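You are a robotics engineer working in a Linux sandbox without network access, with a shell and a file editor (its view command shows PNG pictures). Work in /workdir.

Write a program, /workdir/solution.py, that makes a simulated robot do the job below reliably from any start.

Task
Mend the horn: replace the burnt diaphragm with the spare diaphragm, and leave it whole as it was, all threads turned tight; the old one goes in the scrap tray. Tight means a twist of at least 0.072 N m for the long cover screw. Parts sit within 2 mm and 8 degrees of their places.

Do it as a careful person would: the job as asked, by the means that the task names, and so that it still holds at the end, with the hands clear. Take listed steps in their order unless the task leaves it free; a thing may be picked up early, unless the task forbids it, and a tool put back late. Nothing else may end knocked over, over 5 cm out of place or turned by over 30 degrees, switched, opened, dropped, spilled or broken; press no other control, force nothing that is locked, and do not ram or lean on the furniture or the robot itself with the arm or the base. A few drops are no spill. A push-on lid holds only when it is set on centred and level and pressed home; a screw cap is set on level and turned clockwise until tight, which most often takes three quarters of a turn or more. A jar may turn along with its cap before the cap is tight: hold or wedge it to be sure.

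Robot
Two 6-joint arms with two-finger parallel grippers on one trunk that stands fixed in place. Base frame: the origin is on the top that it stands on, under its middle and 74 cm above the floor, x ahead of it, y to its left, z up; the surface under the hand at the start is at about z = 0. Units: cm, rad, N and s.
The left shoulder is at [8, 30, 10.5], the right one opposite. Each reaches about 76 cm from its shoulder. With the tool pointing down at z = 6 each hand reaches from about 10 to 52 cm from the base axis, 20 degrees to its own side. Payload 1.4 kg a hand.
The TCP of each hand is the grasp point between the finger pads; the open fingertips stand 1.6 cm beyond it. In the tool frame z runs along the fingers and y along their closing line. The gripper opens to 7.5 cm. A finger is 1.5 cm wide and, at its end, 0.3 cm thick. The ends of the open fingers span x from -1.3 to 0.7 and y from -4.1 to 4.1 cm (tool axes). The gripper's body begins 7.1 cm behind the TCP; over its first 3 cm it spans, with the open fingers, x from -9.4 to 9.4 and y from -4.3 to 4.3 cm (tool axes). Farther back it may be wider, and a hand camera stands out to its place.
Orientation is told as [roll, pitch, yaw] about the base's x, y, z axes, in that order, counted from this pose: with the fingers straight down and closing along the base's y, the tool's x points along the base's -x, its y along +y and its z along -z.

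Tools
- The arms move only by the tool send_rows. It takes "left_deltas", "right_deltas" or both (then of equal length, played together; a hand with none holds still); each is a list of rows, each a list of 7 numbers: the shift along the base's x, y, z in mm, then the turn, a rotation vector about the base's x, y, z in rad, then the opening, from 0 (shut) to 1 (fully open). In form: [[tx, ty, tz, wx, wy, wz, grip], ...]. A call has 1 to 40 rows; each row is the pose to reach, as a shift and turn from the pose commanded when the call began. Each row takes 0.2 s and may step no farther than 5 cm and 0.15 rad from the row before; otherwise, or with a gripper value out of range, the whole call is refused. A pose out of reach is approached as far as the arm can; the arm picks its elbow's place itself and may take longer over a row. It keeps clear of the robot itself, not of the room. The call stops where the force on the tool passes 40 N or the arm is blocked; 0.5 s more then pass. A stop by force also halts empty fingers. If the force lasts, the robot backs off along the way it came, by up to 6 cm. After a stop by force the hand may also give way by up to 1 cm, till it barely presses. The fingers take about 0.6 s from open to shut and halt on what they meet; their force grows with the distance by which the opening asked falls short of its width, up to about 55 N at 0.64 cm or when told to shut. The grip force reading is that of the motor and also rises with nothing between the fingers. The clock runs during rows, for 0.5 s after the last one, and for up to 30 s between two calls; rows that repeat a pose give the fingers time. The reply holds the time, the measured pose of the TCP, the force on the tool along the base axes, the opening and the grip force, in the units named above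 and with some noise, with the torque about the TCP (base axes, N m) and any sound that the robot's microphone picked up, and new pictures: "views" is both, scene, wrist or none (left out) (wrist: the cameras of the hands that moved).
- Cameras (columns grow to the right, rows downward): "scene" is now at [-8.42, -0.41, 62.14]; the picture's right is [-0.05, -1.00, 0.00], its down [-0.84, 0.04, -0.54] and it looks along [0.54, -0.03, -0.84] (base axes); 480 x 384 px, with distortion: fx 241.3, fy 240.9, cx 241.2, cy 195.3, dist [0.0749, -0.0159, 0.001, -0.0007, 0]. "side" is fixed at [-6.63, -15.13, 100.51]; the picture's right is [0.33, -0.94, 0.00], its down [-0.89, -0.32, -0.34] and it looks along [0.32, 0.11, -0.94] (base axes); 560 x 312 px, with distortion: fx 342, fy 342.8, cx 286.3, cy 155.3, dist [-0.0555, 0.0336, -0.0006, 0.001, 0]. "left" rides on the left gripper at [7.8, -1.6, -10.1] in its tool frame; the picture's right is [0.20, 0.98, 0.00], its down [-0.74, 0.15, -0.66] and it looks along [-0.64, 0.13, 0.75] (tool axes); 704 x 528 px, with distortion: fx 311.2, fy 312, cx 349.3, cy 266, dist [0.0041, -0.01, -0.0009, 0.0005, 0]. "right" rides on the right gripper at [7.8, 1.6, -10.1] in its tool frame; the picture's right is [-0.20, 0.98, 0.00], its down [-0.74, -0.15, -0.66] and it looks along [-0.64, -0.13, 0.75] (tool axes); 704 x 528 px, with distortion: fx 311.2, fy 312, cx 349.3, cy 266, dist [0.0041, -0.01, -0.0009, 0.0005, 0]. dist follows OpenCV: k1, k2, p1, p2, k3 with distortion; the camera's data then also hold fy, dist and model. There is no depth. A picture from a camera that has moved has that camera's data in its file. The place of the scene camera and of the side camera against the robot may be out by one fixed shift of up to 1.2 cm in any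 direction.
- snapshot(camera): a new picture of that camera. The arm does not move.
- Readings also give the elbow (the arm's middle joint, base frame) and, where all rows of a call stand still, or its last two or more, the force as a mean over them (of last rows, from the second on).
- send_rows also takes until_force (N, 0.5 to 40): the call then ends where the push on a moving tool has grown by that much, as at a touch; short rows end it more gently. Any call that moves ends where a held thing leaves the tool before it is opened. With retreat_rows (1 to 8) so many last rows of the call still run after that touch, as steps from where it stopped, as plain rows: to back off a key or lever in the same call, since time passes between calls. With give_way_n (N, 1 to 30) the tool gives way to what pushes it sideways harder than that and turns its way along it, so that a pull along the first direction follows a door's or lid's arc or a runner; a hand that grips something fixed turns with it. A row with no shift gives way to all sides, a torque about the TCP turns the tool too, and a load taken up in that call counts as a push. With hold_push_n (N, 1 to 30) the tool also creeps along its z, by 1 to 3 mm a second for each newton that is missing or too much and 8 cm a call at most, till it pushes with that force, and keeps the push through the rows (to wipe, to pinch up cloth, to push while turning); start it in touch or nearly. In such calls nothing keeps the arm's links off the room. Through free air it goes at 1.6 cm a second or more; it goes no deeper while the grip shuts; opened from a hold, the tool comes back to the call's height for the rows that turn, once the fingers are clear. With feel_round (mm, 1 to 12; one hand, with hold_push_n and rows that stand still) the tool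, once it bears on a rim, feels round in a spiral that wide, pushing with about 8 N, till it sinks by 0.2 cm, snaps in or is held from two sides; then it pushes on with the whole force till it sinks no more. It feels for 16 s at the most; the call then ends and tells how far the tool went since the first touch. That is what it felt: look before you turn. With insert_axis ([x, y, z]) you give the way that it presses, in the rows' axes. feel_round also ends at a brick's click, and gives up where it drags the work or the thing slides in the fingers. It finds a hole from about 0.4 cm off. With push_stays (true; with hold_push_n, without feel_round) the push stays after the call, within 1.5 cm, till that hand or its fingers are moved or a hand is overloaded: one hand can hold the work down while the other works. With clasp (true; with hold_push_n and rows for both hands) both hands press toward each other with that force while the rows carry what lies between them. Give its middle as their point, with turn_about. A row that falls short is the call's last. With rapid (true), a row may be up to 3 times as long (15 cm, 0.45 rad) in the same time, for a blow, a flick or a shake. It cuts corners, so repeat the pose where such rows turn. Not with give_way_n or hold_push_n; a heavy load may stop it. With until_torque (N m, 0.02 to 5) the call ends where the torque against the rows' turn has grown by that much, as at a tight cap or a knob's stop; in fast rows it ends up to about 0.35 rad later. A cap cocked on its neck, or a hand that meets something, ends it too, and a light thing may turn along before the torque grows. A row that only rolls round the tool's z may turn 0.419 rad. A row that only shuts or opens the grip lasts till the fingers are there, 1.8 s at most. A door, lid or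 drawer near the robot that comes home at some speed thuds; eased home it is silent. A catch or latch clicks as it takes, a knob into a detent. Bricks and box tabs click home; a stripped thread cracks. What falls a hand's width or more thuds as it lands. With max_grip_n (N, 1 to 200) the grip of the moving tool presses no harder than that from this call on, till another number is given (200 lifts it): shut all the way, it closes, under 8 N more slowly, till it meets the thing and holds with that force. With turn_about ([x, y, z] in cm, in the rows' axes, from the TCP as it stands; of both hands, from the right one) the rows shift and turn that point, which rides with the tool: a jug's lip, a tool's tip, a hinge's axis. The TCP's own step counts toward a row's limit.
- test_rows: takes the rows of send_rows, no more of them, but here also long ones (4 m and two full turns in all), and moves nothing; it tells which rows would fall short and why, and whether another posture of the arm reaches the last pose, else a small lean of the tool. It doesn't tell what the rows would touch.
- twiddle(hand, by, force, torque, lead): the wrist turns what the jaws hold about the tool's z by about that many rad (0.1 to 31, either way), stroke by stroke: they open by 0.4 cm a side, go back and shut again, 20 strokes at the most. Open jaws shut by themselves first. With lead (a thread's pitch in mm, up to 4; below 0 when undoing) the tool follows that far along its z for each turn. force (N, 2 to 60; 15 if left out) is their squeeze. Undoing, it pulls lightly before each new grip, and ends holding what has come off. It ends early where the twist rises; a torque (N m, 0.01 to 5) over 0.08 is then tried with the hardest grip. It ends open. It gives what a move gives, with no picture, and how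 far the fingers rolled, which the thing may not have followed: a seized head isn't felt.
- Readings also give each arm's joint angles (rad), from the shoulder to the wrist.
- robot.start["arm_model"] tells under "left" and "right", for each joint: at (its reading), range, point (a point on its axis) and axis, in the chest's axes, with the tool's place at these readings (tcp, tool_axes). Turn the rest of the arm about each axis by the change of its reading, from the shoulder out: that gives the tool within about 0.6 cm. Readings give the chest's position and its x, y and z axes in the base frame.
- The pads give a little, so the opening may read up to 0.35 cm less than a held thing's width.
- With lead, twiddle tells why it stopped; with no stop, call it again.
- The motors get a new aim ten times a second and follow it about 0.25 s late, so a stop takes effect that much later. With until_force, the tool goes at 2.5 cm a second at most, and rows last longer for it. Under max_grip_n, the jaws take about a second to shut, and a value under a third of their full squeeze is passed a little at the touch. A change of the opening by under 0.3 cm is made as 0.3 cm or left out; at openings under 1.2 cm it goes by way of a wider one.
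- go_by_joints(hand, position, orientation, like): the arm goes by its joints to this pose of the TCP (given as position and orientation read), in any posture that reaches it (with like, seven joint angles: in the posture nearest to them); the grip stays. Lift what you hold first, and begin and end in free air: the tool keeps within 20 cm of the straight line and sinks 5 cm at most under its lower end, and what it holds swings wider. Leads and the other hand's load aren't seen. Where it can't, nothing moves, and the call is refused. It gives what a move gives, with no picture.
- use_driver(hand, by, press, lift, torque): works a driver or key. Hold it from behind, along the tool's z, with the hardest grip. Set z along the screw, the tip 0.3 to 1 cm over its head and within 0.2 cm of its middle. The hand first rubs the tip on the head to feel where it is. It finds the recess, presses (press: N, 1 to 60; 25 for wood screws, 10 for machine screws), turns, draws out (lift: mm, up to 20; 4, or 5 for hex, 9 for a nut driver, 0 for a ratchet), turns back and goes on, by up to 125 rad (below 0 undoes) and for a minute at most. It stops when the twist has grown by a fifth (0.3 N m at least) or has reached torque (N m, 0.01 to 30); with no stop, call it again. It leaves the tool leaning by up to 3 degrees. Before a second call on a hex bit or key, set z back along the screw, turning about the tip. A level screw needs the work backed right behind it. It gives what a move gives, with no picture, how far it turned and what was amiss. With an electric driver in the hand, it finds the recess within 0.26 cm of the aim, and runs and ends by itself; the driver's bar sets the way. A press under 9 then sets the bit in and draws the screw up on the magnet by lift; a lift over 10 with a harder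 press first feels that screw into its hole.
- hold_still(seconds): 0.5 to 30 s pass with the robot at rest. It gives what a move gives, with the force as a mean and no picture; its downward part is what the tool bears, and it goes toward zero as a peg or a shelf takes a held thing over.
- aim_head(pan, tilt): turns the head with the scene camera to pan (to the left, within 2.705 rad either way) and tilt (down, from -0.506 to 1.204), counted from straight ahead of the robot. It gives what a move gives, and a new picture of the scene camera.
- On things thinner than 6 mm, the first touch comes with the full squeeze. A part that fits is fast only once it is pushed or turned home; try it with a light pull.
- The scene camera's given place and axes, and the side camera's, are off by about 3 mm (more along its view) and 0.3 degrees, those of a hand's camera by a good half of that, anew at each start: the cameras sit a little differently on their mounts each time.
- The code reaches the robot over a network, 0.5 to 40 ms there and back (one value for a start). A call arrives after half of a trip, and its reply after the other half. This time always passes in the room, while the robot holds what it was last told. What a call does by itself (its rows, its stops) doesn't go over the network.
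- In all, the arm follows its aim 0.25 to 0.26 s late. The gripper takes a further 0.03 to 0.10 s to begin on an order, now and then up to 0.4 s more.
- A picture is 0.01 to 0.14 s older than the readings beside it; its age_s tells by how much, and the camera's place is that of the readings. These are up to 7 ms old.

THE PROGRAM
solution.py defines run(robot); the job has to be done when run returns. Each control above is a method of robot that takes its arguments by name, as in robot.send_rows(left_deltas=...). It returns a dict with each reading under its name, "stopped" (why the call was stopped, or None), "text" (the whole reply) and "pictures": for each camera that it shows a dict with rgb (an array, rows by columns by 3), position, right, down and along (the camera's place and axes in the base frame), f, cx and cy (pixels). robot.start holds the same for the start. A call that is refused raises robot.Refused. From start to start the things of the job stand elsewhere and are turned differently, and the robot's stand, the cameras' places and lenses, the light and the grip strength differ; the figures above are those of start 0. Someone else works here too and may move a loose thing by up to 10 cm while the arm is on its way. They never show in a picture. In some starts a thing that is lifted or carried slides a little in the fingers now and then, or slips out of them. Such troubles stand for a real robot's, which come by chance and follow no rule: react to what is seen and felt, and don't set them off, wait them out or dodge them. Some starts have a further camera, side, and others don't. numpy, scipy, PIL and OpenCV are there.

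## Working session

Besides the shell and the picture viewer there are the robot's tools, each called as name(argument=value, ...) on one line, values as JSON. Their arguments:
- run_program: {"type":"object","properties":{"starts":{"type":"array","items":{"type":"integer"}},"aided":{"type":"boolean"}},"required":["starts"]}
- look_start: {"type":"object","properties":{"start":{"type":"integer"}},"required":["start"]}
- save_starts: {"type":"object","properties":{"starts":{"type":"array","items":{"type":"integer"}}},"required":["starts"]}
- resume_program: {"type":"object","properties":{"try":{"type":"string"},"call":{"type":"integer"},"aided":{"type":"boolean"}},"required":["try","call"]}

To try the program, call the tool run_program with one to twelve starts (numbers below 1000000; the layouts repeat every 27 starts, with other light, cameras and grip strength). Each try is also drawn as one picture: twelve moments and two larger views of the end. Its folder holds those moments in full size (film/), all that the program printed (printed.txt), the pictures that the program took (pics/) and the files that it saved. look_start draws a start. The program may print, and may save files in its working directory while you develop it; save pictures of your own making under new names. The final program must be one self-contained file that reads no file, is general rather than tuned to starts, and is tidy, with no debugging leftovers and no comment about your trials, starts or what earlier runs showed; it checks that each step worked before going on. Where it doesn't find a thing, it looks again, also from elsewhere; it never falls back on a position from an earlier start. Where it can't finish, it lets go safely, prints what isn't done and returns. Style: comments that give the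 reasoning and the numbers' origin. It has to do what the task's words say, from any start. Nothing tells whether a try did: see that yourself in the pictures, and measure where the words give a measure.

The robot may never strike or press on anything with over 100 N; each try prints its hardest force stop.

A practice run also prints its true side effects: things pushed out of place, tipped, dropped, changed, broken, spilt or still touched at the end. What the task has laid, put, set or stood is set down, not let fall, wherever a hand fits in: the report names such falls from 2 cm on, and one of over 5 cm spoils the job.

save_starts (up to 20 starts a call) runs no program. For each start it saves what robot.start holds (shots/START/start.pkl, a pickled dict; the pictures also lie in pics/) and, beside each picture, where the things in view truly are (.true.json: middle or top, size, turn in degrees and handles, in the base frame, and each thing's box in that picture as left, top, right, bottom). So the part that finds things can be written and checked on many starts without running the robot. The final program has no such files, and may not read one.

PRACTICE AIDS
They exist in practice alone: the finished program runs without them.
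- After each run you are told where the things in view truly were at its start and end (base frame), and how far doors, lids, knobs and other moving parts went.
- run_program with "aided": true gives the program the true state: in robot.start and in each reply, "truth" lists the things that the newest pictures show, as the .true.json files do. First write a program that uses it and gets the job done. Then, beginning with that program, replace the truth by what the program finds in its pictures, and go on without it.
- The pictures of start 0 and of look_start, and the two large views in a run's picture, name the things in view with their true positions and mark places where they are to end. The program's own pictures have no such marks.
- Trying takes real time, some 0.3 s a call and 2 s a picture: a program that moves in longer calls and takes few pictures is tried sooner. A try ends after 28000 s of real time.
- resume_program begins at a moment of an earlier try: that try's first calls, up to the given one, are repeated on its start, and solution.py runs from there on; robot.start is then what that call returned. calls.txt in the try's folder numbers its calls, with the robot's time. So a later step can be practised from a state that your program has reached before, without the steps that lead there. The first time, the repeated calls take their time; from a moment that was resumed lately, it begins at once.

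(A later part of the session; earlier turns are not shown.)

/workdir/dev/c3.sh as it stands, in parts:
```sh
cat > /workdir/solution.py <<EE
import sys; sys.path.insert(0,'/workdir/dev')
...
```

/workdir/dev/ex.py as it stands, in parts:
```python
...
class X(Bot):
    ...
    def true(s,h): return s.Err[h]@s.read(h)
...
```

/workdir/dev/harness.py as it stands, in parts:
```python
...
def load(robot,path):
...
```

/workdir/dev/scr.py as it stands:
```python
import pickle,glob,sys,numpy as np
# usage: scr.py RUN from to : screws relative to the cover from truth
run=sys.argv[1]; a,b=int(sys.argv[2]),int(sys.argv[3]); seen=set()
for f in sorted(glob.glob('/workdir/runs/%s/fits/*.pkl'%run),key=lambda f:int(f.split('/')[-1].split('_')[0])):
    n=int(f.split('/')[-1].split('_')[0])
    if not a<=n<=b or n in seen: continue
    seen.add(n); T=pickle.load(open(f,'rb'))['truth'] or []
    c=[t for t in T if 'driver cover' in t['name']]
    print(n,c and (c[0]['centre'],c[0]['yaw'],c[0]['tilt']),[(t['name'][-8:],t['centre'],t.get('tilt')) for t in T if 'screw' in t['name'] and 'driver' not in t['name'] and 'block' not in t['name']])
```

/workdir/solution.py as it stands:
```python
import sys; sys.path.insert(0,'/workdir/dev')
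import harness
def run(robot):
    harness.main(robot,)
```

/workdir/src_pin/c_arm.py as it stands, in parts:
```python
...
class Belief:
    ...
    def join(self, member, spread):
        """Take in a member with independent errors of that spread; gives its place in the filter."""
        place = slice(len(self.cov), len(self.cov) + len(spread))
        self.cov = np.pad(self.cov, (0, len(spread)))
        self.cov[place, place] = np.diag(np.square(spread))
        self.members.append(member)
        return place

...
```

```bash
cd /workdir; cat dev/harness.py; cat > /tmp/yaws.py <<'E'
import pickle,glob,sys,numpy as np
for run in sorted(glob.glob('/workdir/runs/085_*')):
    hist={}
    for f in sorted(glob.glob(run+'/fits/*.pkl'),key=lambda f:int(f.split('/')[-1].split('_')[0])):
        n=int(f.split('/')[-1].split('_')[0])
        T=pickle.load(open(f,'rb'))['truth'] or []
        for t in T:
            if t['name'].endswith('cover screw') and t['centre'][2] in (9.0,9.4) :
                h=[x for x in T if x['name']=='speaker horn']
                if not h: continue
                d=np.subtract(t['centre'],h[0]['centre'])
                k=int(round(np.degrees(np.arctan2(d[1],d[0]))/120))%3
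                v=(t['centre'][2],int(t['yaw']))
                if not hist.get(k) or hist[k][-1]!=v: hist.setdefault(k,[]).append(v)
    print(run[-3:],' | '.join(' '.join(('T' if z==9 else 'L')+str(y) for z,y in hist[k]) for k in sorted(hist)))
E
python /tmp/yaws.py
```

```text
from lib import *
import functools,traceback
TN={'horn':('speaker horn',0),'cover':('blue driver cover',0),'ring':('ring',0),'burnt diaphragm':('burnt diaphragm',0),'spare diaphragm':('spare diaphragm',0),
    'driver':('electric cross screwdriver shaft',0),'tool block':('tool block',0),'scrap tray':('scrap tray',0),'pad':('pink',0),'screw block':('screw block',0),'bottle':('spirit',0)}
class Rec:
    def __init__(s,r,n=0): s.r=r; s.start=r.start; s.Refused=r.Refused; s.last=dict(r.start); s.n=n; s.pic={}
    def __getattr__(s,k):
        if k.startswith('__') or k=='r': raise AttributeError(k)
        f=getattr(s.r,k)
        def g(**kw):
            o=f(**kw); s.last={**s.last,**o}; s.n+=1
            for c,p in (o.get('pictures') or {}).items(): s.pic=dict(n=s.n,k=s.pic.get('k',-1)+1,cam=c,meta={k:v for k,v in p.items() if k!='rgb'})
            if o.get('stopped'): print('   !! STOPPED',s.n,k,o['stopped'])
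            for l in o['text'].split('\n'):
                if k not in('test_rows','snapshot') and l.strip() and not l.startswith(('left_','right_','left joints','right joints','chest','head','t:','picture')): print('   ##',s.n,l[:250])
            return o
        return g
def true_of(L,name):
    for t in L.get('truth') or []:
        if TN[name][0] in t['name'] and not(name=='ring' and 'ring' not in t['name'].split()): return t
def err(job,t):
    x=true_of(job.robot.last,t.name)
    if not x or not t.found: return ''
    P=t.pose
    if t.name=='driver': return 'ERR %s mm tilt %s'%(((P[:3,3]-x['pivot'])*10).round(1),((P[:2,2]-x['axis'][:2])*57).round(1))
    mid={'horn':(0,0,4.15),'cover':(.44,0,2),'ring':(0,0,.45),'tool block':(0,0,3.5),'scrap tray':(0,0,1.5),'pad':(0,0,.4),'screw block':(0,0,1.3),'bottle':(0,0,4.1)}.get(t.name,(0,0,.8))
    return 'ERR %s mm yaw %.0f tilt %s'%(((apply(P,mid)-x['centre'])*10).round(1),np.degrees(wrap(yaw_of(P)-np.radians(x['yaw']+(0 if t.name=='tool block' else 90)))),x.get('tilt'))
_Fit=Fit; LAST=[]
import lib
class SpyFit(_Fit):
    def __init__(s,view,solids,guess,doubt,others=(),start=None):
        _Fit.__init__(s,view,solids,guess,doubt,others,start); s.args=(guess,doubt); LAST.append(s)
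lib.Fit=SpyFit
DEPTH=[0]
def short(x):
    if isinstance(x,Arm): return x.side
    if isinstance(x,Thing): return x.name
    if isinstance(x,np.ndarray): return str((x[:3,3] if x.shape==(4,4) else x).round(2))
    if isinstance(x,(float,np.floating)): return '%.2f'%x
    if isinstance(x,Grip): return '%s h%.2f t%.2f'%(x.arm.side,heading_of(x.pose),np.arctan2(x.pose[:2,2]@[np.cos(heading_of(x.pose)),np.sin(heading_of(x.pose))],-x.pose[2,2]))
    if isinstance(x,list) and len(x)>4: return '[%d]'%len(x)
    if isinstance(x,(list,tuple)): return '('+','.join(short(y) for y in x)+')'
    if isinstance(x,View): return 'view'
    return str(x)[:40]
def traced(cls,name,result=False):
    f=getattr(cls,name)
    @functools.wraps(f)
    def g(s,*a,**k):
        tag=(s.side+'.' if isinstance(s,Arm) else '')+name+'('+', '.join(short(x) for x in a)+')'
        if not result: print(' '*DEPTH[0]+'>',tag,'#%d t%.0f'%(s.robot.n,s.robot.last['t']),flush=True)
        DEPTH[0]+=1; n0=s.robot.n
        try: r=f(s,*a,**k)
        finally: DEPTH[0]-=1
        if result:
            x=''
            if isinstance(s,Arm): x='at %s w %.2f F %s calls %d'%(s.pose[:3,3],s.width,s.reply[s.side+'_ft_force'],s.robot.n-n0)
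            if name=='on_screw': x=s.tip_from(a[0])
            if name=='sits': x=(gap(s.seat_of(a[0]),a[0].pose)*[10,10,10,57,57,57]).round(1)
            if name=='cover_comes_free': x=(gap(s.seat_of(s.cover),s.cover.pose)*[10,10,10,57,57,57]).round(1)
            if name=='search' and r: x='%s yaw %.0f %s'%(a[1].pose[:3,3],np.degrees(yaw_of(a[1].pose)),err(s,a[1]))
            print(' '*DEPTH[0]+'=',tag,short(r),x)
        elif r is not None and name not in('overview',): print(' '*DEPTH[0]+'<',name,short(r))
        return r
    setattr(cls,name,g)
for n in ('overview','hunt','inspect','pick','set_down','seat','recover','park_part','scrap','install','aim_driver','sink_tip','run_driver','line_up','drive','stand_back'):
    if n!='stand_back': traced(Job,n)
for n in ('search','waiting_place','drives_in','on_screw','cover_comes_free','sits','in_horn'): traced(Job,n,True)
for n in ('settle','dip','grip'): traced(Arm,n,True)
_fit=Job.fit
def fit(job,view,arm,thing,*a,**k):
    cam=inv(arm.pose@arm.mount); poses={t.name:cam@t.pose for t in job.known()}
    if k.get('again'): print(' '*DEPTH[0]+'TURN again')
    LAST.clear(); r=_fit(job,view,arm,thing,*a,**k)
    if not LAST: return r
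    F=LAST[0]; guess,doubt=F.args; wide=0; n=job.robot.pic['n']
    for j,W in enumerate(LAST[1:]):
        if W.sound() and W.count>1.2*F.count+3: F=W; wide=2 if W.prior[5,5]-doubt[5,5]>.009 else 1
    print(' '*DEPTH[0]+('.' if r else 'X')+' wM'[wide],n,arm.side[0],thing.name,'%.2f/%d'%(F.share,F.count),'step',(gap(guess,F.pose)*[10,10,10,57,57,57]).round(1),'sd',(np.sqrt(np.diag(doubt))*[10,10,10,57,57,57]).round(1),err(job,thing))
    os.makedirs('fits',exist_ok=True); tag='fits/%03d_%s%s'%(n,thing.name.split()[0],'b' if a else '')
    cv2.imwrite(tag+'.jpg',draw(view,F,sc=2,pad=40))
    pickle.dump(dict(pic=job.robot.pic,hidden=np.packbits(view.hidden),guess=guess,doubt=doubt,poses=poses,name=thing.name,ok=r,cam=inv(cam),fit=F.pose,truth=job.robot.last.get('truth'),width=arm.width,mount=arm.mount),open(tag+'.pkl','wb'))
    LAST.clear(); return r
Job.fit=fit
_st=Job.see_turn
def see_turn(job,arm,thing,*a):
    P=thing.pose; r=_st(job,arm,thing,*a); g=gap(P,thing.pose)
    if abs(g[5])>.05: print('[turn] %s %s'%(thing.name,(g*[10,10,10,57,57,57]).round(0)),err(job,thing))
    return r
Job.see_turn=see_turn
_press=Job.press
def press(job,*F):
    _press(job,*F); L=job.robot.last
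    print(' '*DEPTH[0]+'p',F,'tip',min((job.tip_from(k) for k in range(3)),key=lambda v:abs(v[:2]).sum()),'F',L['right_ft_force'],L['right_ft_torque'])
Job.press=press
_send=Arm.send
def send(a,aims,**o):
    q0,a0,s0=a.q.copy(),a.aim.copy(),a.slack[0]
    try: return _send(a,aims,**o)
    finally:
        with open('sends.jsonl','a') as f: f.write(json.dumps(dict(n=a.robot.n,side=a.side,q0=q0.tolist(),a0=a0.tolist(),aims=np.array(aims).tolist(),q=a.q.tolist(),slack=a.slack[0],err=a.errors.tolist(),trim=a.trim.tolist(),strain=a.strain(a.q).tolist(),t=a.reply['t'],F=a.reply[a.side+'_ft_force'],w=a.width))+'\n')
Arm.send=send
def save(job,name):
    r=job.robot; job.robot=None; keep=[a.reply for a in job.arms]
    for a in job.arms: a.robot=None; a.reply={k:v for k,v in a.reply.items() if k!='pictures'}
    pickle.dump((job,r.n),open(name,'wb')); job.robot=r
    for a,k in zip(job.arms,keep): a.robot=r; a.reply=k
def load(robot,path):
    job,n=pickle.load(open(path,'rb')); job.robot=Rec(robot,n)
    for a in job.arms: a.robot=job.robot
    for k,v in (('knocked',False),('swung',np.eye(4)),('failed',[]),('blocked',[]),('left_end',job.horn.pose[1,3]+61.5)):
        if not hasattr(job,k): setattr(job,k,v)
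    for t in job.things.values():
        t.solids=MODELS[t.name]
        if not hasattr(t,'last_seen'): t.last_seen=t.pose if t.found else None
    job.left.other,job.right.other=job.right,job.left
    return job
def main(robot,*a,**k):
    out=sys.stdout
    with open('log.txt','w',buffering=1) as f, contextlib.redirect_stdout(f): job=main_(robot,*a,**k)
    L=open('log.txt').read().split('\n'); c=collections.Counter(l.strip()[:2] for l in L)
    for l in L:
        if l.startswith(('FAILED','=== DONE','[')) or 'STOPPED' in l or 'slipped' in l: print(l[:200])
    print('X',c['X '],'M',c['.M'],'pick False',sum('< pick False' in l for l in L),'seat False',sum('< seat False' in l for l in L),'sink',sum('> sink_tip' in l for l in L),'run_driver',sum('> run_driver' in l for l in L),'hunt',sum('> hunt' in l for l in L))
def main_(robot,state=None,first=0,last=99):
    job=load(robot,state) if state else Job(Rec(robot)); t0=time.time()
    steps=job.steps()
    for k,(name,step) in enumerate(steps):
        if k<first: continue
        save(job,'s%d.pkl'%k); print('=== STEP',k,name,'call',job.robot.n,'t',job.robot.last['t'],'real %.0f'%(time.time()-t0),flush=True)
        if k==1: print('[end] %.1f'%(job.left_end-job.horn.pose[1,3]-62))
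        if k>last: return job
        try: step()
        except Exception as e:
            print('FAILED',name,repr(e)); print(''.join(traceback.format_tb(e.__traceback__)[-6:]) if not isinstance(e,GiveUp) else [f.name for f in traceback.extract_tb(e.__traceback__) if f.name!='g']); return job
    print('=== DONE call',job.robot.n,'t',job.robot.last['t'],'real %.0f'%(time.time()-t0))
    return job
def load_fit(path):
    d=pickle.load(open(path,'rb')); run=os.path.dirname(os.path.dirname(path)); p=d['pic']
    k=p['k'] if 'k' in p else sorted({int(os.path.basename(x)[:3]) for x in glob.glob(run+'/fits/*.pkl')}).index(p['n'])
    f=sorted((x for x in glob.glob(run+'/pics/*.png') if not os.path.basename(x).startswith('000')),key=lambda x:int(os.path.basename(x).split('_')[0]))[k]
    v=View({**p['meta'],'rgb':cv2.imread(f)[:,:,::-1]}); v.hidden=np.unpackbits(d['hidden']).reshape(v.hidden.shape)>0; v.pose=d['cam']; d['others']=[(MODELS[n],T) for n,T in d['poses'].items() if n!=d['name']]
    return v,d
201 T-90 L-170 L22 L21 T-103 | T-90 L-82 L-80 L-77 T170 | T-90 L-168 L-97 L-35 T-146 T-145
206 T-90 L-129 L-14 L-121 L-146 T114 T115 T114 | T-90 L-12 L96 L121 L30 T-4 | T-90 L43 L-84 T154 T155
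300 T-90 L-105 L-27 L-19 T-133 | T-90 L97 L-173 | T-90 L-136 L-120 T117 T118
301 T-90 T-89 L1 L116 L110 L109 L23 T-16 T-18 | T-90 L-159 L-69 L53 L-135 L-134 L-135 L98 T103 | T-90 T76 L141 L-135 L-137 L-131 T118 T119
302 T-90 L-50 L37 L44 L43 T-73 T-74 | T-90 L175 L-68 L-53 T-167 | T-90 L15 L122 L117 L88 T5 T3
303 T-90 L99 L-172 L-165 T71 | T-90 L-48 L56 L40 T-84 T-83 | T-90 L13 L154 L-176 L86 T71
304 T-90 L-75 L6 L66 L65 T-48 | T-90 L45 L153 L159 L158 T43 | T-90 L59 L-154 L-111 T124
305 T-90 L-17 L-16 L-59 L-60 T174 | T-90 L-109 L-2 L28 T-87 | T-90 L100 L-164 L62 L61 T-61 T-62
306 T-90 L63 L141 L-170 L106 T67 | T-90 L-22 L55 L32 L-65 T-82 | T-90 L-58 L-40 T-162
307 T-90 L51 L146 L147 T23 | T-90 L115 L-162 L178 L93 T52 | T-90 L-14 T-139
308 T-90 L81 L90 L87 T-34 T-35 | T-90 L147 L-132 L51 T-79 | T-90 L-140 L-132 L50 L49 T-74
309 T-90 L-139 L-146 L-76 L42 L170 | T-90 L33 L116 L175 L64 L58 L-4 L33 | T-90 L53 L131
```

```bash
cd /workdir; python dev/scr.py 085_start300 75 200 | sed "s/'er screw', //g" | cut -c1-160 | awk '{k=$0; sub(/^[0-9]+ /,"",k); if(k!=p)print; p=k}' | head -50; ls dev; ls runs/*/trials.jsonl | wc -l; cat dev/exp_rel.py | head -60
```

```text
75 ([33.2, -15.0, 9.8], -90.0, 0) [([30.8, -11.4, 9.0], 0), ([30.8, -18.6, 9.0], 0)]
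78 ([33.2, -15.0, 9.8], -90.0, 0) [([36.9, -15.0, 9.0], 0), ([30.8, -11.4, 9.0], 0)]
97 ([33.2, -15.0, 9.8], -90.0, 0) [([36.9, -15.0, 9.0], 0), ([30.7, -11.4, 9.0], 0)]
109 ([33.2, -15.0, 9.8], -90.0, 0) [([36.9, -15.0, 9.0], 0), ([30.7, -11.4, 9.0], 0), ([30.8, -18.5, 9.4], 0)]
130 ([33.2, -15.0, 9.8], -90.0, 0) [([36.9, -15.0, 9.4], 0), ([30.7, -11.5, 9.0], 0), ([30.8, -18.5, 9.4], 0)]
141 ([33.2, -15.0, 9.8], -90.0, 0) [([36.9, -15.0, 9.4], 0), ([30.7, -11.5, 9.0], 0)]
159 ([33.2, -15.0, 9.8], -90.0, 0) [([36.9, -15.0, 9.4], 0), ([30.8, -11.5, 9.4], 0)]
168 ([33.2, -15.0, 9.8], -90.0, 0) [([36.9, -15.0, 9.4], 0), ([30.8, -11.5, 9.4], 0), ([30.8, -18.5, 9.4], 0)]
179 ([33.4, -14.9, 11.8], -90.0, 2) [([37.0, -15.1, 11.1], 2), ([30.8, -11.5, 10.9], 2), ([30.9, -18.6, 11.1], 2)]
183 ([33.2, -14.6, 14.8], -90.0, 5) [([36.9, -14.7, 14.2], 5), ([30.7, -11.2, 13.6], 5), ([30.7, -18.3, 14.1], 5)]
185 ([35.8, 0.7, 6.4], -76.0, 6) [([39.4, 1.5, 5.9], 6), ([32.6, 3.4, 5.2], 6), ([34.3, -3.5, 5.8], 6)]
195 ([35.1, 0.9, 2.0], -76.0, 0) [([38.6, 1.8, 1.7], 0), ([31.8, 3.8, 1.7], 0), ([33.5, -3.1, 1.7], 0)]
199 ([35.1, 0.9, 2.0], -76.0, 0) []
__pycache__
base.py
build.py
c3.sh
cal0.pkl
cam.py
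dry.py
dry2.py
dryall.sh
e1.py
e2.py
e3.py
e4.py
ed.py
ex.py
exj.py
exp_c2.py
exp_c3.py
exp_cov.py
exp_drop.py
exp_giveup.py
exp_look.py
exp_pin.py
exp_rel.py
exp_rel2.py
exp_ring.py
exp_seat.py
exp_swing.py
fing.py
finger0.pkl
fit.py
harness.py
kin.py
lastp.py
lb.sh
lg.sh
lib.py
lugs.py
mk.sh
mont.py
o1.txt
o2.txt
raw.py
relstat.py
rg.py
rg2.py
rg3.py
rg4.py
rg_ref.pkl
scr.py
sd.py
seatstat.py
sh.py
shaft.py
steps.py
t1.py
t10.py
t11.py
t12.py
t13.py
t14.py
t15.py
t16.py
t17.py
t18.py
t19.py
t2.py
t20.py
t21.py
t22.py
t23.py
t24.py
t25.py
t3.py
t30.py
t31.py
t32.py
t33.py
t34.py
t35.py
t36.py
t37.py
t4.py
t40.py
t41.py
t5.py
t50.py
t51.py
t52.py
t53.py
t6.py
t60.py
t61.py
t62.py
t7.py
t70.py
t8.py
t80.py
t81.py
t9.py
t90.py
t91.py
tight.py
trials.py
ts.py
tt.py
2
import harness
from harness import *
def screws(job,tag,cam='left'):
    T=job.robot.snapshot(camera=cam)['truth']
    c=[t for t in T if 'driver cover' in t['name']]
    S=[(t['centre'],t.get('tilt')) for t in T if t['name'].endswith('cover screw')]
    print('['+tag+']',job.robot.n,c and (c[0]['centre'],c[0]['yaw'],c[0]['tilt']),S,'w',job.left.width)
    return S
def run(robot,state,n=4,patch=None):
    with open('log.txt','w',buffering=1) as f, contextlib.redirect_stdout(f):
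        job=load(robot,state)
        lg=Arm.let_go
        def lg2(a,w,gently=False):
            screws(job,'hover')
            (patch or lg)(a,w,gently)
            screws(job,'let go')
        Arm.let_go=lg2
        try:
            for k in range(n):
                job.persist(job.cover,job.install)
                S=screws(job,'END')
                if any(s[0][2]<5 for s in S): break
        except Exception as e: print('FAILED',repr(e),traceback.format_exc())
    for l in open('log.txt'):
        if l.startswith(('FAILED','[')) or 'STOPPED' in l or '##' in l: print(l.rstrip()[:200])
```

```bash
cd /workdir; python - <<'E'
import pickle,glob
f=sorted(glob.glob('/workdir/runs/085_start300/fits/357_*.pkl'))[0]
for t in pickle.load(open(f,'rb'))['truth']:
    if 'screw' in t['name'] or 'cover' in t['name']: print(t)
import json
for f in sorted(glob.glob('/workdir/shots/*/pics/*scene*.true.json'))[:1]:
    d=json.load(open(f))
    for t in (d if isinstance(d,list) else d.get('things')):
        if 'block' in t['name'] or 'horn' in t['name']: print(t)
E
python dev/relstat.py 0 | awk '{printf "%s z%s |", $1, $4; for(i=9;i<=NF;i++) printf " %s",$i; printf "; "}' | fold -w 4000
```

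```text
{'name': 'blue driver cover', 'centre': [33.2, -15.1, 10.8], 'size': [8.6, 8.7, 4.0], 'yaw': -90.0, 'tilt': 0, 'foot_top_z': [8.8, 12.8]}
{'name': 'long cover screw', 'centre': [36.8, -15.0, 10.0], 'size': [0.9, 0.9, 3.4], 'yaw': -27.0, 'tilt': 0, 'foot_top_z': [8.3, 11.7]}
{'name': 'long cover screw', 'centre': [30.7, -11.5, 10.0], 'size': [0.9, 0.9, 3.4], 'yaw': -172.0, 'tilt': 0, 'foot_top_z': [8.3, 11.7]}
{'name': 'long cover screw', 'centre': [30.7, -18.6, 10.0], 'size': [0.9, 0.9, 3.4], 'yaw': -136.0, 'tilt': 0, 'foot_top_z': [8.3, 11.7]}
{'name': 'electric cross screwdriver', 'centre': [25.5, -32.2, 29.6], 'size': [4.2, 4.2, 13.4], 'yaw': -7.0, 'tilt': 1, 'foot_top_z': [22.9, 36.4]}
{'name': 'electric cross screwdriver shaft', 'centre': [25.7, -32.2, 19.3], 'moves': 'turns', 'axis': [-0.02, 0.0, 1.0], 'pivot': [25.8, -32.2, 14.4], 'now': 14103.7, 'shut_open': [0.0, 360.0]}
{'name': 'screw block', 'centre': [21.8, 1.0, 1.3], 'size': [9.6, 4.0, 2.6], 'yaw': -90.0, 'tilt': 0, 'foot_top_z': [0.0, 2.6]}
{'name': 'cross screwdriver', 'centre': [43.8, -44.3, 10.1], 'size': [3.2, 2.8, 19.0], 'yaw': 4.0, 'tilt': 1, 'foot_top_z': [0.6, 19.6]}
{'name': 'tool block', 'centre': [47.6, -44.2, 3.5], 'size': [19.0, 7.0, 7.0], 'yaw': -13.0, 'tilt': 0, 'foot_top_z': [0.0, 7.0], 'box': [349, 112, 380, 172]}
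{'name': 'speaker horn', 'centre': [37.8, -10.0, 4.2], 'size': [16.0, 12.0, 8.3], 'yaw': -90.0, 'tilt': 0, 'foot_top_z': [0.0, 8.3], 'box': [237, 150, 291, 192]}
{'name': 'screw block', 'centre': [26.8, 6.0, 1.3], 'size': [9.6, 4.0, 2.6], 'yaw': -90.0, 'tilt': 0, 'foot_top_z': [0.0, 2.6], 'box': [194, 197, 229, 215]}
053_11 z7.7 | 87 -4; 053_15 z7.0 | -3 0; 053_32 z9.1 | -50 -8; 054_0 z7.6 | 13 16; 054_12 z7.4 | 0 6; 054_14 z8.0 | 54 -20; 054_16 z7.7 | 7 0 0; 054_36 z7.0 | 19 -115 -1; 056_8 z7.0 | -5 -1 BAD; 056_8 z8.1 | -4 0 BAD; 056_8 z8.3 | -1 1 BAD; 056_8 z7.5 | 0 -1 BAD; 057_17 z7.6 | -1 13 11; 057_19 z7.0 | 1 4; 057_20 z8.1 | 4 51 23t3; 057_21 z8.6 | -20 75; 057_22 z7.4 | 1 38; 057_24 z6.3 | 0t4 0 1t4; 057_26 z7.0 | 1 2; 058_21 z9.6 | 4 -2 7; 062_24 z12.3 | 0 0 -28; 062_25 z9.9 | 41 2 BAD; 062_40 z11.7 | -20 107; 062_41 z11.2 | -1 0; 062_42 z10.1 | -17 40; 062_43 z8.9 | -5 0; 062_7 z10.9 | -2 -17; 062_8 z9.8 | 0 2 -4; 064_48 z9.7 | 14 42; 064_57 z8.9 | 76 -23 -27; 064_59 z10.5 | 0 0; 064_60 z9.5 | 2 -3; 064_63 z11.1 | 51 40 -3; 064_65 z9.6 | 14 5 BAD; 064_65 z10.8 | 1 6; 064_72 z10.8 | 0 42; 064_77 z10.3 | 3 -1; 071_100 z9.9 | -19 37; 071_101 z10.8 | 9 11 -5 BAD; 071_102 z9.4 | 1 -65; 071_103 z10.1 | 0 3; 071_104 z10.6 | -133 -27 BAD; 071_112 z10.2 | 5 1 -53; 071_55 z10.3 | -1 0; 071_58 z8.6 | 0 18 1; 071_63 z9.9 | 0 11 -3; 071_64 z9.6 | -84 3 0; 071_82 z10.0 | -2 66; 071_85 z8.6 | 136 -1 33; 075_101 z9.7 | 0 -1 0; 075_113 z9.8 | 2 1; 075_114 z9.4 | 27 24; 075_115 z11.3 | 8 3; 075_201 z9.9 | 0 7 BAD; 075_206 z9.5 | -92 -32 -17 BAD; 075_58 z9.9 | -23 7 -2; 075_85 z10.7 | 1 17 -33; 076_201 z10.5 | 0 0; 085_201 z10.1 | 3 66 BAD; 085_206 z9.4 | -107 23 -127; 085_300 z10.0 | 8 153 16; 085_301 z8.2 | -5 2 7; 085_302 z8.9 | 8 -8; 085_303 z10.9 | -15 30; 085_304 z10.8 | 5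 42; 085_305 z11.9 | -43 29 -135; 085_306 z11.3 | 49 -22 18; 085_307 z12.3 | 0 -19 0; 085_308 z11.4 | 158 -39 BAD; 085_309 z10.9 | 58 -18 BAD; 085_309 z11.4 | -80 -1t4 BAD; 085_309 z10.3 | -34 3t5 BAD; 085_309 z9.8 | -3 -2t4 BAD; 085_309 z10.2 | 33 1t4 BAD; 
```

```bash
cd /workdir; for r in 079 080; do echo == $r; grep -h "^\[" runs/${r}_start201/log.txt | cut -c1-210 | head -24; done; for f in runs/*/trials.jsonl; do echo $f; cut -c1-700 $f; done
```

```text
== 079
== 080
runs/080_start201/trials.jsonl
{"v": "lightlow", "n": 386, "hover": [[0.5, -0.5, 10.8, -0.5, -0.5, 0.0], {"cover": [0.06, 0.0, 1.1, 1, 0.0], "screws": {"1": [0.07, 10.0, 1, -28.0], "2": [0.16, 10.1, 1, -67.0]}, "lost": 0}], "low": [[0.8, -0.9, 6.0, -0.3, -0.2, -0.0], {"cover": [0.06, -0.1, 0.6, 1, 0.0], "screws": {"1": [0.07, 9.6, 1, -28.0], "2": [0.21, 9.6, 1, -67.0]}, "lost": 0}], "end": [[0.1, -0.4, -0.2, 0.2, 0.2, 0.2], {"cover": [-0.04, 0.0, 0.0, 0, 0.0], "screws": {"0": [0.0, 9.4, 0, -84.0], "1": [0.07, 9.4, 0, -29.0], "2": [0.07, 9.4, 0, -79.0]}, "lost": 0}], "call": 399}
runs/084_start201/trials.jsonl
{"v": "lightlow", "n": 359, "hover": [[-0.4, 0.8, 9.9, -0.1, 0.3, -0.0], {"cover": [-0.04, 0.2, 1.0, 0, 0.0], "screws": {"1": [0.16, 10.0, 0, 124.0], "2": [0.16, 10.0, 0, 11.0]}, "lost": 0}], "low": [[0.3, 0.5, 5.8, 0.3, 0.6, -0.0], {"cover": [-0.04, 0.0, 0.6, 1, 0.0], "screws": {"1": [0.07, 9.7, 1, 124.0], "2": [0.07, 9.6, 1, 11.0]}, "lost": 0}], "end": [[0.4, 0.2, -0.3, 0.2, 0.1, 0.0], {"cover": [-0.04, 0.0, 0.0, 0, 0.0], "screws": {"0": [0.0, 9.4, 0, 51.0], "1": [0.07, 9.4, 0, 125.0], "2": [0.07, 9.4, 0, 10.0]}, "lost": 0}], "call": 371}
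{"v": "low", "n": 408, "hover": [[0.0, 0.7, 11.2, 0.4, 0.2, 0.0], {"cover": [-0.04, 0.1, 1.2, 0, 0.0], "screws": {"0": [0.1, 10.1, 0, 49.0], "1": [0.16, 10.2, 0, 125.0], "2": [0.07, 10.1, 0, 10.0]}, "lost": 0}], "low": [[-0.0, 1.0, 6.2, 0.9, 0.8, 0.1], {"cover": [-0.04, 0.1, 0.6, 1, 0.0], "screws": {"0": [0.0, 9.6, 1, 71.0], "1": [0.21, 9.7, 1, 125.0], "2": [0.07, 9.6, 1, 10.0]}, "lost": 0}], "end": [[-0.3, -0.4, 1.5, 0.3, 0.0, 0.2], {"cover": [-0.04, 0.0, 0.1, 0, 0.0], "screws": {"0": [0.0, 9.4, 0, 68.0], "1": [0.07, 9.4, 0, 115.0], "2": [0.07, 9.4, 0, 29.0]}, "lost": 0}], "call": 420}grep: runs/079_start201/log.txt: No such file or directory
```

```bash
cd /workdir; ls runs/079_start201; cut -c1-200 runs/079_start201/printed.txt | head -30; python -c "import mujoco" 
```

```text
calls.txt
film
film.png
pics
printed.txt
sends.jsonl
solution.py
= left.dip(-0.08) 0.02 at [31.83  4.54 13.23] w 3.89 F [-0.2, 0.2, -0.4] calls 1
[down 13.23 F [-0.2, 0.2, -0.4]] 365 ([33.1, 5.0, 10.7], -90.0, 0) [([30.6, 8.5, 9.9], 0), ([30.6, 1.5, 9.9], 0)] w 3.89
= left.dip(-0.08) -0.07 at [31.78  4.6  12.92] w 3.89 F [0.5, 0.6, -0.2] calls 1
[down 12.92 F [0.5, 0.6, -0.2]] 367 ([33.1, 5.1, 10.4], -90.0, 0) [([30.6, 8.6, 9.6], 0), ([30.5, 1.6, 9.6], 0)] w 3.89
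= left.dip(-0.08) -0.05 at [31.82  4.57 12.74] w 3.89 F [0.6, 0.0, -0.2] calls 1
[down 12.74 F [0.6, 0.0, -0.2]] 369 ([33.1, 5.1, 10.2], -90.0, 0) [([30.7, 8.6, 9.4], 0), ([30.7, 1.5, 9.4], 0)] w 3.89
= left.dip(-0.08) -0.16 at [31.85  4.58 12.5 ] w 3.89 F [-2.8, 1.6, -2.6] calls 1
[down 12.50 F [-2.8, 1.6, -2.6]] 371 ([33.1, 5.1, 9.9], -90.0, 0) [([30.7, 8.6, 9.4], 0), ([30.7, 1.5, 9.4], 0)] w 3.89
= left.dip(-0.08) -0.06 at [31.87  4.57 12.35] w 3.89 F [-0.8, -0.6, 0.7] calls 1
[down 12.35 F [-0.8, -0.6, 0.7]] 373 ([33.1, 5.1, 9.8], -90.0, 0) [([30.7, 8.6, 9.4], 0), ([30.7, 1.5, 9.4], 0)] w 3.89
= left.dip(-0.08) 0.05 at [31.91  4.54 12.33] w 3.89 F [-2.3, 2.1, 0.7] calls 3
[down 12.33 F [-2.3, 2.1, 0.7]] 377 ([33.2, 5.0, 9.8], -90.0, 0) [([30.7, 8.6, 9.4], 0), ([30.7, 1.5, 9.4], 0)] w 3.89
= left.dip(-0.08) 0.08 at [31.91  4.54 12.34] w 3.89 F [-2.1, 0.6, 0.9] calls 3
[down 12.34 F [-2.1, 0.6, 0.9]] 381 ([33.2, 5.0, 9.8], -90.0, 0) [([30.7, 8.6, 9.4], 0), ([30.7, 1.5, 9.4], 0)] w 3.89
= left.dip(-0.08) 0.07 at [31.92  4.53 12.35] w 3.89 F [-2.0, -0.1, 0.4] calls 3
[down 12.35 F [-2.0, -0.1, 0.4]] 385 ([33.2, 5.0, 9.8], -90.0, 0) [([30.7, 8.6, 9.4], 0), ([30.7, 1.5, 9.4], 0)] w 3.89
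= left.dip(-0.08) 0.04 at [31.95  4.52 12.35] w 3.89 F [-1.2, 0.8, 0.6] calls 3
[down 12.35 F [-1.2, 0.8, 0.6]] 389 ([33.2, 5.0, 9.8], -90.0, 0) [([30.7, 8.6, 9.4], 0), ([30.7, 1.5, 9.4], 0)] w 3.89
= left.dip(-0.08) 0.02 at [31.99  4.49 12.34] w 3.89 F [-1.2, -0.2, -0.2] calls 3
[down 12.34 F [-1.2, -0.2, -0.2]] 393 ([33.2, 5.0, 9.8], -90.0, 0) [([30.7, 8.6, 9.4], 0), ([30.7, 1.5, 9.4], 0)] w 3.89
= left.dip(-0.08) 0.06 at [32.01  4.49 12.33] w 3.89 F [-1.1, 1.1, 0.2] calls 3
[down 12.33 F [-1.1, 1.1, 0.2]] 397 ([33.3, 5.0, 9.8], -90.0, 0) [([30.7, 8.6, 9.4], 0), ([30.7, 1.5, 9.4], 0)] w 3.89
= left.dip(-0.08) 0.06 at [32.02  4.49 12.34] w 3.89 F [-1.8, 1.3, 1.0] calls 3
[down 12.34 F [-1.8, 1.3, 1.0]] 401 ([33.3, 5.0, 9.8], -90.0, 0) [([30.7, 8.6, 9.4], 0), ([30.7, 1.5, 9.4], 0)] w 3.89
= left.dip(-0.08) 0.07 at [32.02  4.49 12.33] w 3.89 F [-3.2, 2.1, 0.7] calls 3
[down 12.33 F [-3.2, 2.1, 0.7]] 405 ([33.3, 5.0, 9.8], -90.0, 0) [([30.7, 8.6, 9.4], 0), ([30.7, 1.5, 9.4], 0)] w 3.89
= left.dip(-0.08) 0.09 at [32.01  4.49 12.33] w 3.89 F [-2.5, 1.7, 0.3] calls 3
[down 12.33 F [-2.5, 1.7, 0.3]] 409 ([33.3, 5.0, 9.8], -90.0, 0) [([30.7, 8.6, 9.4], 0), ([30.7, 1.5, 9.4], 0)] w 3.89
= left.grip(3.99) None at [32.02  4.48 12.37] w 3.89 F [0.7, -0.4, -0.8] calls 1
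= left.grip(5.40) None at [32.01  4.47 12.39] w 5.40 F [-0.1, -0.8, 0.5] calls 1
```

```bash
cd /workdir; grep -l "exp_c2\|exp_c3\|exp_cov\|exp_pin" runs/*/solution.py | sed 's/runs\///; s/\/solution.py//' | tr '\n' ' '; echo; cat dev/exp_c3.py | head -70; cat dev/c3.sh
```

```text
039_start5 040_start5 041_start5 042_start5 043_start5 047_start15 048_start15 049_start15 050_start15 051_start15 052_start15 058_start21 059_start21 060_start21 074_start101 
from harness import *
from exp_cov import tr
def first(robot,state):
    _lu=Job.line_up
    def lu(job,part):
        save(job,'held.pkl'); print('[held]',job.robot.n); return _lu(job,part)
    Job.line_up=lu; job=main(robot,state,9,9); print(tr(job.robot.last))
def again(robot,state,off,h=None):
    _h=Job.hover
    Job.hover=lambda j,p,r: shift(*off)@_h(j,p,r)
    if h: PARTS['cover']=PARTS['cover']._replace(hover=h)
    with open('log.txt','w') as f, contextlib.redirect_stdout(f):
        job=load(robot,state); a=job.left; ok=job.line_up(job.cover); t0=tr(job.robot.last); g=gap(job.seat_of(job.cover),job.cover.pose)
        a.let_go(5.4); a.dip(3); a.view()
    print(ok,(g*[10,10,10,57,57,57]).round(1)); print(t0); print(tr(job.robot.last))
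cat > /workdir/solution.py <<EE
import sys; sys.path.insert(0,'/workdir/dev')
import exp_c3
def run(robot): exp_c3.again(robot,'/workdir/runs/058_start21/held.pkl',$1)
EE
```

```bash
cd /workdir; for r in 047 048 049 050 051 052; do echo "== $r $(tail -1 runs/${r}_start15/solution.py | cut -c1-150)"; cut -c1-220 runs/${r}_start15/printed.txt | head -22; done; cat dev/exp_cov.py dev/exp_c2.py | head -70
```

```text
== 047 def run(robot): e.run(robot,'046_start15',e.fast,14)
0 c[0,0,12] t2 y0| s1 d1 z10.1 t2 y-160 s2 d1 z10.3 t2 y-25 => c[1,0,0] t0 y0| s1 d1 z9.4 t0 y114 s2 d1 z9.4 t0 y-55 pull 3
1 c[0,1,12] t2 y0| s1 d2 z10.0 t2 y117 s2 d2 z10.3 t2 y-54 => c[0,0,0] t0 y0| s1 d0 z9.4 t0 y117 s2 d1 z9.4 t0 y-54 pull 3
2 c[0,0,11] t2 y-1| s1 d2 z10.0 t2 y116 s2 d2 z10.2 t2 y-54 => c[0,0,1] t1 y0| s1 d1 z9.4 t0 y111 s2 d0 z9.4 t0 y-83 pull 3
3 c[0,1,13] t1 y0| s1 d2 z10.2 t1 y110 s2 d1 z10.3 t1 y-86 => c[1,0,1] t2 y0| s1 d2 z9.4 t0 y-163 s2 d3 z9.5 t2 y-54 BAD
== 048 def run(robot): e.OUT[0]=sys.stdout; e.run(robot,'046_start15',e.twist,8,e.upright(0*e.UP,.17))
    landed c[1,0,5] t1 y10| s1 d0 z9.5 t5 y-150 s2 d2 z9.5 t1 y-13
     0.1 c[3,0,3] t1 y6| s1 d1 z9.5 t6 y-152 s2 d2 z9.5 t0 y-13
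     0.05 c[0,-3,3] t5 y4| s0 d1 z9.4 t0 y176 s1 d3 z9.8 t2 y-171 s2 d1 z9.5 t0 y-1
     0 c[1,0,3] t3 y-1| s0 d1 z9.4 t0 y176 s1 d2 z9.6 t3 y-175 s2 d1 z9.4 t0 y28
0 c[0,2,12] t1 y10| s1 d1 z10.1 t1 y-150 s2 d2 z10.2 t1 y-13 => c[1,0,3] t3 y-1| s0 d1 z9.4 t0 y176 s1 d3 z9.6 t3 y-175 s2 d1 z9.4 t0 y28 pull 3
    landed c[2,-1,5] t1 y10| s0 d0 z9.5 t1 y-174 s1 d3 z9.8 t6 y163 s2 d1 z9.5 t1 y38
     0.1 c[1,-3,4] t2 y4| s0 d0 z9.4 t0 y-107 s1 d3 z9.8 t5 y159 s2 d1 z9.5 t0 y35
     0.05 c[0,1,3] t2 y0| s0 d1 z9.4 t0 y-107 s1 d3 z9.7 t5 y154 s2 d1 z9.4 t0 y13
     0 c[1,0,2] t2 y-1| s0 d1 z9.4 t0 y-107 s1 d3 z9.7 t5 y153 s2 d1 z9.4 t0 y13
1 c[0,1,12] t2 y10| s0 d0 z10.3 t2 y-174 s1 d3 z10.2 t10 y164 s2 d1 z10.3 t2 y38 => c[1,0,2] t2 y-1| s0 d1 z9.4 t0 y-107 s1 d3 z9.7 t5 y153 s2 d1 z9.4 t0 y13 pull 3
    landed c[0,-1,4] t2 y10| s0 d1 z9.5 t2 y-89 s1 d4 z9.8 t8 y165 s2 d1 z9.5 t1 y-3
     0.1 c[0,-1,2] t1 y5| s0 d2 z9.4 t0 y-108 s1 d3 z9.8 t6 y159 s2 d1 z9.5 t1 y-5
     0.05 c[0,0,2] t1 y2| s0 d1 z9.4 t0 y-107 s1 d3 z9.8 t6 y157 s2 d11 z9.5 t18 y17
     0 c[0,0,1] t1 y-1| s0 d1 z9.4 t0 y-107 s1 d3 z9.8 t6 y154 s2 d13 z9.4 t21 y17
2 c[-1,1,11] t2 y10| s0 d1 z10.2 t2 y-89 s1 d3 z10.5 t9 y165 s2 d1 z10.2 t2 y-3 => c[0,0,1] t1 y-1| s0 d1 z9.4 t0 y-107 s1 d3 z9.8 t6 y154 s2 d13 z9.4 t21 y17 BAD
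== 049 def run(robot): e.run1(robot,'046_start15',(.35,.22,.15,.1,-.1,0,0,.05,-.05))
turn 0.35 lug [-3.3 13.4  7.6] s1 [-1. 15.] z9.8 t6 y-139 inhand [0. 0. 0.]
   0.16 lug [-2.9 13.4  6. ] s1 [-0. 15.] z9.6 t6 y-139 inhand [ 0.  0. -0.]
   0.40 lug [-2.5 13.3  3.1] s1 [-0. 15.] z9.5 t6 y-139 inhand [ 0.   0.1 -0. ]
   0.58 lug [-2.7 13.1  1.4] s1 [-0. 15.] z9.5 t7 y-139 inhand [ 0.  -0.  -0.1]
   up c[-1,4,25] t7 y20| s1 d1 z10.9 t7 y-139 s2 d1 z11.8 t7 y-4
turn 0.22 lug [-1.3  8.4  7.6] s1 [ 2. 10.] z9.8 t6 y-146 inhand [0. 0. 0.]
   0.40 lug [-1.7  8.1  5.6] s1 [1. 9.] z9.6 t6 y-146 inhand [ 0. -0. -0.]
   0.58 lug [-0.3  8.2  1.7] s1 [3. 9.] z9.5 t9 y-146 inhand [ 0.1 -0.1 -0. ]
   up c[-2,5,26] t7 y13| s1 d0 z11.0 t7 y-146 s2 d1 z11.9 t7 y-11
turn 0.15 lug [-0.9  6.1  7.9] s1 [2. 6.] z9.8 t6 y-150 inhand [0. 0. 0.]
   0.10 lug [-0.8  6.2  7.1] s1 [2. 6.] z9.7 t5 y-150 inhand [-0. -0. -0.]
   0.28 lug [-1.   6.1  5.7] s1 [2. 6.] z9.6 t5 y-150 inhand [-0.  -0.  -0.1]
   0.52 lug [-1.   5.8  3.9] s1 [2. 6.] z9.5 t5 y-150 inhand [-0.1 -0.1 -0.1]
   0.76 lug [-0.8  6.1  2.7] s1 [2. 6.] z9.5 t5 y-150 inhand [-0.1 -0.  -0.1]
   0.82 lug [-0.8  6.1  0.8] s1 [2. 6.] z9.5 t6 y-150 inhand [-0.1 -0.  -0.1]
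   up c[-2,3,23] t7 y9| s1 d1 z10.8 t7 y-150 s2 d1 z11.6 t7 y-15
turn 0.1 lug [-0.2  3.8  7.5] s1 [3. 4.] z9.7 t6 y-153 inhand [0. 0. 0.]
   0.22 lug [0.1 3.7 5.2] s1 [3. 4.] z9.6 t5 y-153 inhand [-0.1 -0.1 -0. ]
   0.34 lug [0.1 3.6 4. ] s1 [3. 4.] z9.5 t5 y-153 inhand [-0.1 -0.1 -0.1]
   0.88 lug [-0.2  4.8  0.1] s1 [1. 5.] z9.5 t1 y-153 inhand [-0.5  0.2  0.2]
   up c[-3,5,23] t7 y6| s1 d3 z10.8 t7 y-153 s2 d1 z11.6 t7 y-32
turn -0.1 lug [-0.7 -4.6  8.5] s1 [ 0. -4.] z9.9 t5 y-165 inhand [0. 0. 0.]
== 050 def run(robot): e.run2(robot,'046_start15',[(0,0,0)]*4+[(.1,0,0),(-.1,0,0),(0,.1,0),(0,-.1,0),(0,0,.025),(0,0,-.025),(.18,0,0),(-.18,0,0),(0,.18,0),(0
0 [0.2 0.  8.9 0. ] => [ 0.9 -0.8 -0.6 -0.3] c[1,-1,0] t0 y0| s0 d1 z9.4 t0 y122 s1 d1 z9.4 t0 y-157 s2 d1 z9.4 t0 y-29 
   pull 4
1 [-0.   0.1  8.5  0.2] => [0. 0. 0. 0.] c[24,-37,-7] t49 y13| s1 d10 z11.4 t49 y-131 BAD
== 051 def run(robot): e.run2(robot,'046_start15',[(0,0,0)]*4+[(.1,0,0),(-.1,0,0),(0,.1,0),(0,-.1,0),(0,0,.025),(0,0,-.025),(.18,0,0),(-.18,0,0),(0,.18,0),(0
0 [-0.2 -0.4  8.3 -0.2] => [ 1.1 -0.6 -0.6 -0.4] c[1,0,0] t0 y0| s0 d1 z9.4 t0 y151 s1 d1 z9.4 t0 y-163 s2 d1 z9.4 t0 y-62 
   pull (4, 1)
1 [ 0.2 -0.3  8.3  0.1] => [ 1.1 -0.4 -0.6 -0.5] c[1,1,0] t0 y0| s0 d1 z9.4 t0 y-179 s1 d1 z9.4 t0 y-143 s2 d1 z9.4 t0 y-66 
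   pull (4, 1)
2 [-0.3  0.2  7.6  0.1] => [ 1.1 -1.  -0.8 -0.1] c[1,0,0] t0 y0| s0 d1 z9.4 t0 y-179 s1 d1 z9.4 t0 y-150 s2 d1 z9.4 t0 y-64 
   pull (4, 1)
3 [-0.2 -0.5  7.2  0.1] => [ 0.1 -0.6 -0.8  0.7] c[-1,1,0] t0 y0| s0 d2 z9.4 t0 y175 s1 d2 z9.4 t0 y-51 s2 d1 z9.4 t0 y-63 
   pull (4, 0)
4 [ 1.2 -0.5  7.7  0.2] => [0.1 1.1 2.  0.9] c[1,3,2] t3 y-5| s0 d1 z9.4 t0 y-175 s1 d1 z9.5 t0 y112 s2 d7 z9.5 t7 y-65 BAD
== 052 def run(robot): e.run2(robot,'046_start15',[(-.12,0,0),(0,.12,0),(.12,0,0),(0,-.12,0),(0,0,.03),(0,0,-.03),(-.2,0,0),(0,.2,0),(.2,0,0),(0,-.2,0)])
0 [-1.3  0.2  6.6 -0.2] => [ 0.  -0.  -0.3 -0.8] c[0,0,0] t0 y-1| s0 d1 z9.4 t0 y168 s1 d1 z9.4 t0 y-160 s2 d2 z9.4 t0 y-20 
   pull (4, 1)
1 [0.5 1.6 8.4 0.1] => [ 0.2 -0.3 -0.1 -0.3] c[1,-1,0] t0 y-1| s0 d1 z9.4 t0 y169 s1 d1 z9.4 t0 y-120 s2 d1 z9.4 t0 y-20 
   pull (4, 1)
2 [ 0.3  1.3  4.3 -0. ] => [-0.2  0.1 -0.8 -0.6] c[1,1,0] t0 y-1| s0 d1 z9.4 t0 y-168 s1 d1 z9.4 t0 y58 s2 d1 z9.4 t0 y-56 
Traceback (most recent call last):
  File "solution.py", line 3, in run
    def run(robot): e.run2(robot,'046_start15',[(-.12,0,0),(0,.12,0),(.12,0,0),(0,-.12,0),(0,0,.03),(0,0,-.03),(-.2,0,0),(0,.2,0),(.2,0,0),(0,-.2,0)])
                    ~~~~~~^^^^^^^^^^^^^^^^^^^^^^^^^^^^^^^^^^^^^^^^^^^^^^^^^^^^^^^^^^^^^^^^^^^^^^^^^^^^^^^^^^^^^^^^^^^^^^^^^^^^^^^^^^^^^^^^^^^^^^^^^^^^
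  File "/workdir/dev/exp_c2.py", line 84, in run2
    quiet(a.go,part.pose@inv(loc)); quiet(a.settle,part.pose@inv(loc),(.15,.15,.1),.025); quiet(a.grip,0,max_grip_n=20); job.take(a,part); a.forces['weight']=(part.local[:3,3],.9*UP); print('   pull',quiet(pull,job))
                                                                                                                                                                                                        ~~~~~^^^^^^^^^^
  File "/workdir/dev/exp_c2.py", line 3, in quiet
    with contextlib.redirect_stdout(None): return f(*a,**k)
                                                  ~^^^^^^^^
  File "/workdir/dev/exp_c2.py", line 26, in pull
    a.send([a.rest()]); a.dip(PLATE+4-job.cover.pose[2,3]); job.horn.local=shift(-1,1.3)@job.horn.local; job.horn.loosen([2,2,0,0,0,.08]); job.inspect(job.horn,a); job.travel(a,a.above(job.seat_of(job.cover)@inv(job.cove
                                                                                                                                           ~~~~~~~~~~~^^^^^^^^^^^^
from harness import *
def tr(L):
    T=L.get('truth') or []; C=[t for t in T if 'blue' in t['name']]; S=[t for t in T if t['name']=='long cover screw']
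    return ('cover %s t%s y%.0f | '%(C[0]['centre'],C[0].get('tilt'),C[0]['yaw']) if C else '')+' '.join('%s t%s y%.0f'%(t['centre'],t.get('tilt'),t['yaw']) for t in S)
def setup(robot,run,state,n):
    job=load(robot,f'/workdir/runs/{run}/{state}'); D={d['n']:d for d in map(json.loads,open(f'/workdir/runs/{run}/sends.jsonl'))}; d=D[n]
    a=job.left; a.q=np.array(d['q']); a.aim=np.array(d['aims'][-1]); a.trim=np.array(d['trim']); a.slack[0]=d['slack']; a.opening=0; job.robot.n=n; a.errors=np.array(d['err'])
    a.forces['weight']=(np.array([2.01,.06,4.]),.9*UP)
    return job,a,D
P=np.array([2.01,.06,4.])
def look(job,tag): job.left.send([job.left.aim],views='wrist'); print(tag,apply(job.left.pose,P),tr(job.robot.last))
def quiet(f,*a,**k):
    with contextlib.redirect_stdout(None): return f(*a,**k)
def plunge(a,d,rows=1):
    aim=a.rest()+SHOULDER*(np.sign(d)*a.PLAY[1]+d/abs(a.lever(a.q,P)))
    a.send(list(np.linspace(a.aim,aim,rows+1)[1:])+[aim])
def run(robot):
    job,a,D=setup(robot,'038_start5','s9.pkl',380)
    T0=shift(0,.12,.1)@a.pose
    for off in ((.2,0),(-.2,0),(0,.2),(0,-.2),(.3,0),(0,.3)):
        quiet(a.settle,shift(*off)@T0,(.05,.05,.15),.012,P,5); look(job,off)
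        plunge(a,1.2); look(job,'   down')
        plunge(a,-1.8); look(job,'   up')
from harness import *
def quiet(f,*a,**k):
    with contextlib.redirect_stdout(None): return f(*a,**k)
def state(job):
    T=job.robot.last.get('truth') or []; C=[t for t in T if 'blue' in t['name']][0]; H=[t for t in T if 'speaker' in t['name']]; S=[t for t in T if t['name']=='long cover screw']
    c=np.array(C['centre']); bad=False; s='c%s t%d y%d|'%(((c-H[0]['centre']-[.44,0,5.6])*10).round().astype(int).tolist() if H else c,C['tilt'],C['yaw']-(H[0]['yaw'] if H else -90))
    for t in S:
        p=rot(-np.radians(C['yaw']+90)*UP)@(t['centre']-c)+[.44,0,0]; k=np.argmin([np.linalg.norm(p[:2]-b) for b in BOLTS]); d=np.linalg.norm(p[:2]-BOLTS[k])
        s+=' s%d d%.0f z%.1f t%d y%d'%(k,d*10,t['centre'][2],t['tilt'],t['yaw']); bad|=d>.35
    return s.replace(', ',','),bad
def align(job,off=np.eye(4),rise=1.15):
    a,part=job.left,job.cover
    hover=lambda r: a.above(job.seat_of(part)@off@inv(part.local),r,part.local[:3,3])
    job.check_load(a,job.horn); a.go(hover(rise),pace=.8); job.check_load(a,job.horn)
    for _ in range(3):
        a.settle(hover(rise),(.06,.06,.15),.012,part.local[:3,3]); job.see(a,job.horn,part)
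        if np.linalg.norm((apply(a.pose,part.local[:3,3])-apply(hover(rise),part.local[:3,3]))[:2])<.09: break
def stroke(job,depths):
    a=job.left; L=abs(a.lever(a.q,job.cover.local[:3,3])); r=a.rest()
    a.send([r+SHOULDER*(np.sign(d)*a.PLAY[1]+d/L) for d in depths])
def pull(job):
    a=job.left
    for d in (2,3,4,5):
        stroke(job,[-d/2,-d,-d])
        if job.cover.pose[2,3]>PLATE+.9: break
    a.send([a.rest()]); a.dip(PLATE+4-job.cover.pose[2,3]); job.horn.local=shift(-1,1.3)@job.horn.local; job.horn.loosen([2,2,0,0,0,.08]); job.inspect(job.horn,a); job.travel(a,a.above(job.seat_of(job.cover)@inv(job.cover.local),4,job.cover.local[:3,3])); return d,len(job.check_load(a,job.horn))
def fast(job): stroke(job,[3.5,3.5,1.6,1.6])
def slow(job): job.left.dip(PLATE-job.cover.pose[2,3]-.05,job.cover.local[:3,3])
def creep(job): stroke(job,list(np.linspace(.3,1.7,25)))
def run(robot,run,method,n,off=np.eye(4)):
    job=load(robot,f'/workdir/runs/{run}/s9.pkl'); a=job.left
    quiet(job.inspect,job.cover,a); quiet(job.pick,job.cover,job.horn_grips(job.cover,job.cover.pose)[0])
    quiet(job.travel,a,a.above(job.seat_of(job.cover)@inv(job.cover.local),5,job.cover.local[:3,3]))
    for k in range(n):
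        quiet(align,job,off); s0,b0=state(job)
        if b0: print('bad after pull',s0); return
        quiet(method,job); quiet(job.check_load,a,job.horn); s1,b1=state(job)
        if b1: print(k,s0,'=>',s1,'BAD'); return
        print(k,s0,'=>',s1,'pull',quiet(pull,job))
def twist(job):
    a,part=job.left,job.cover; slow(job); job.check_load(a,job.horn); print('    landed',state(job)[0],file=OUT[0])
    for t in (.1,.05,0):
        goal=job.seat_of(part)@upright(-.05*UP,t)@inv(part.local)
        a.go(goal,pace=.5); a.settle(goal,(.08,.08,.15),.015,part.local[:3,3],3); job.check_load(a,job.horn); print('    ',t,state(job)[0],file=OUT[0])
OUT=[None]
def one(job):
    T=job.robot.last.get('truth') or []; S=[t for t in T if t['name']=='long cover screw']; H=[t for t in T if 'speaker' in t['name']][0]
```

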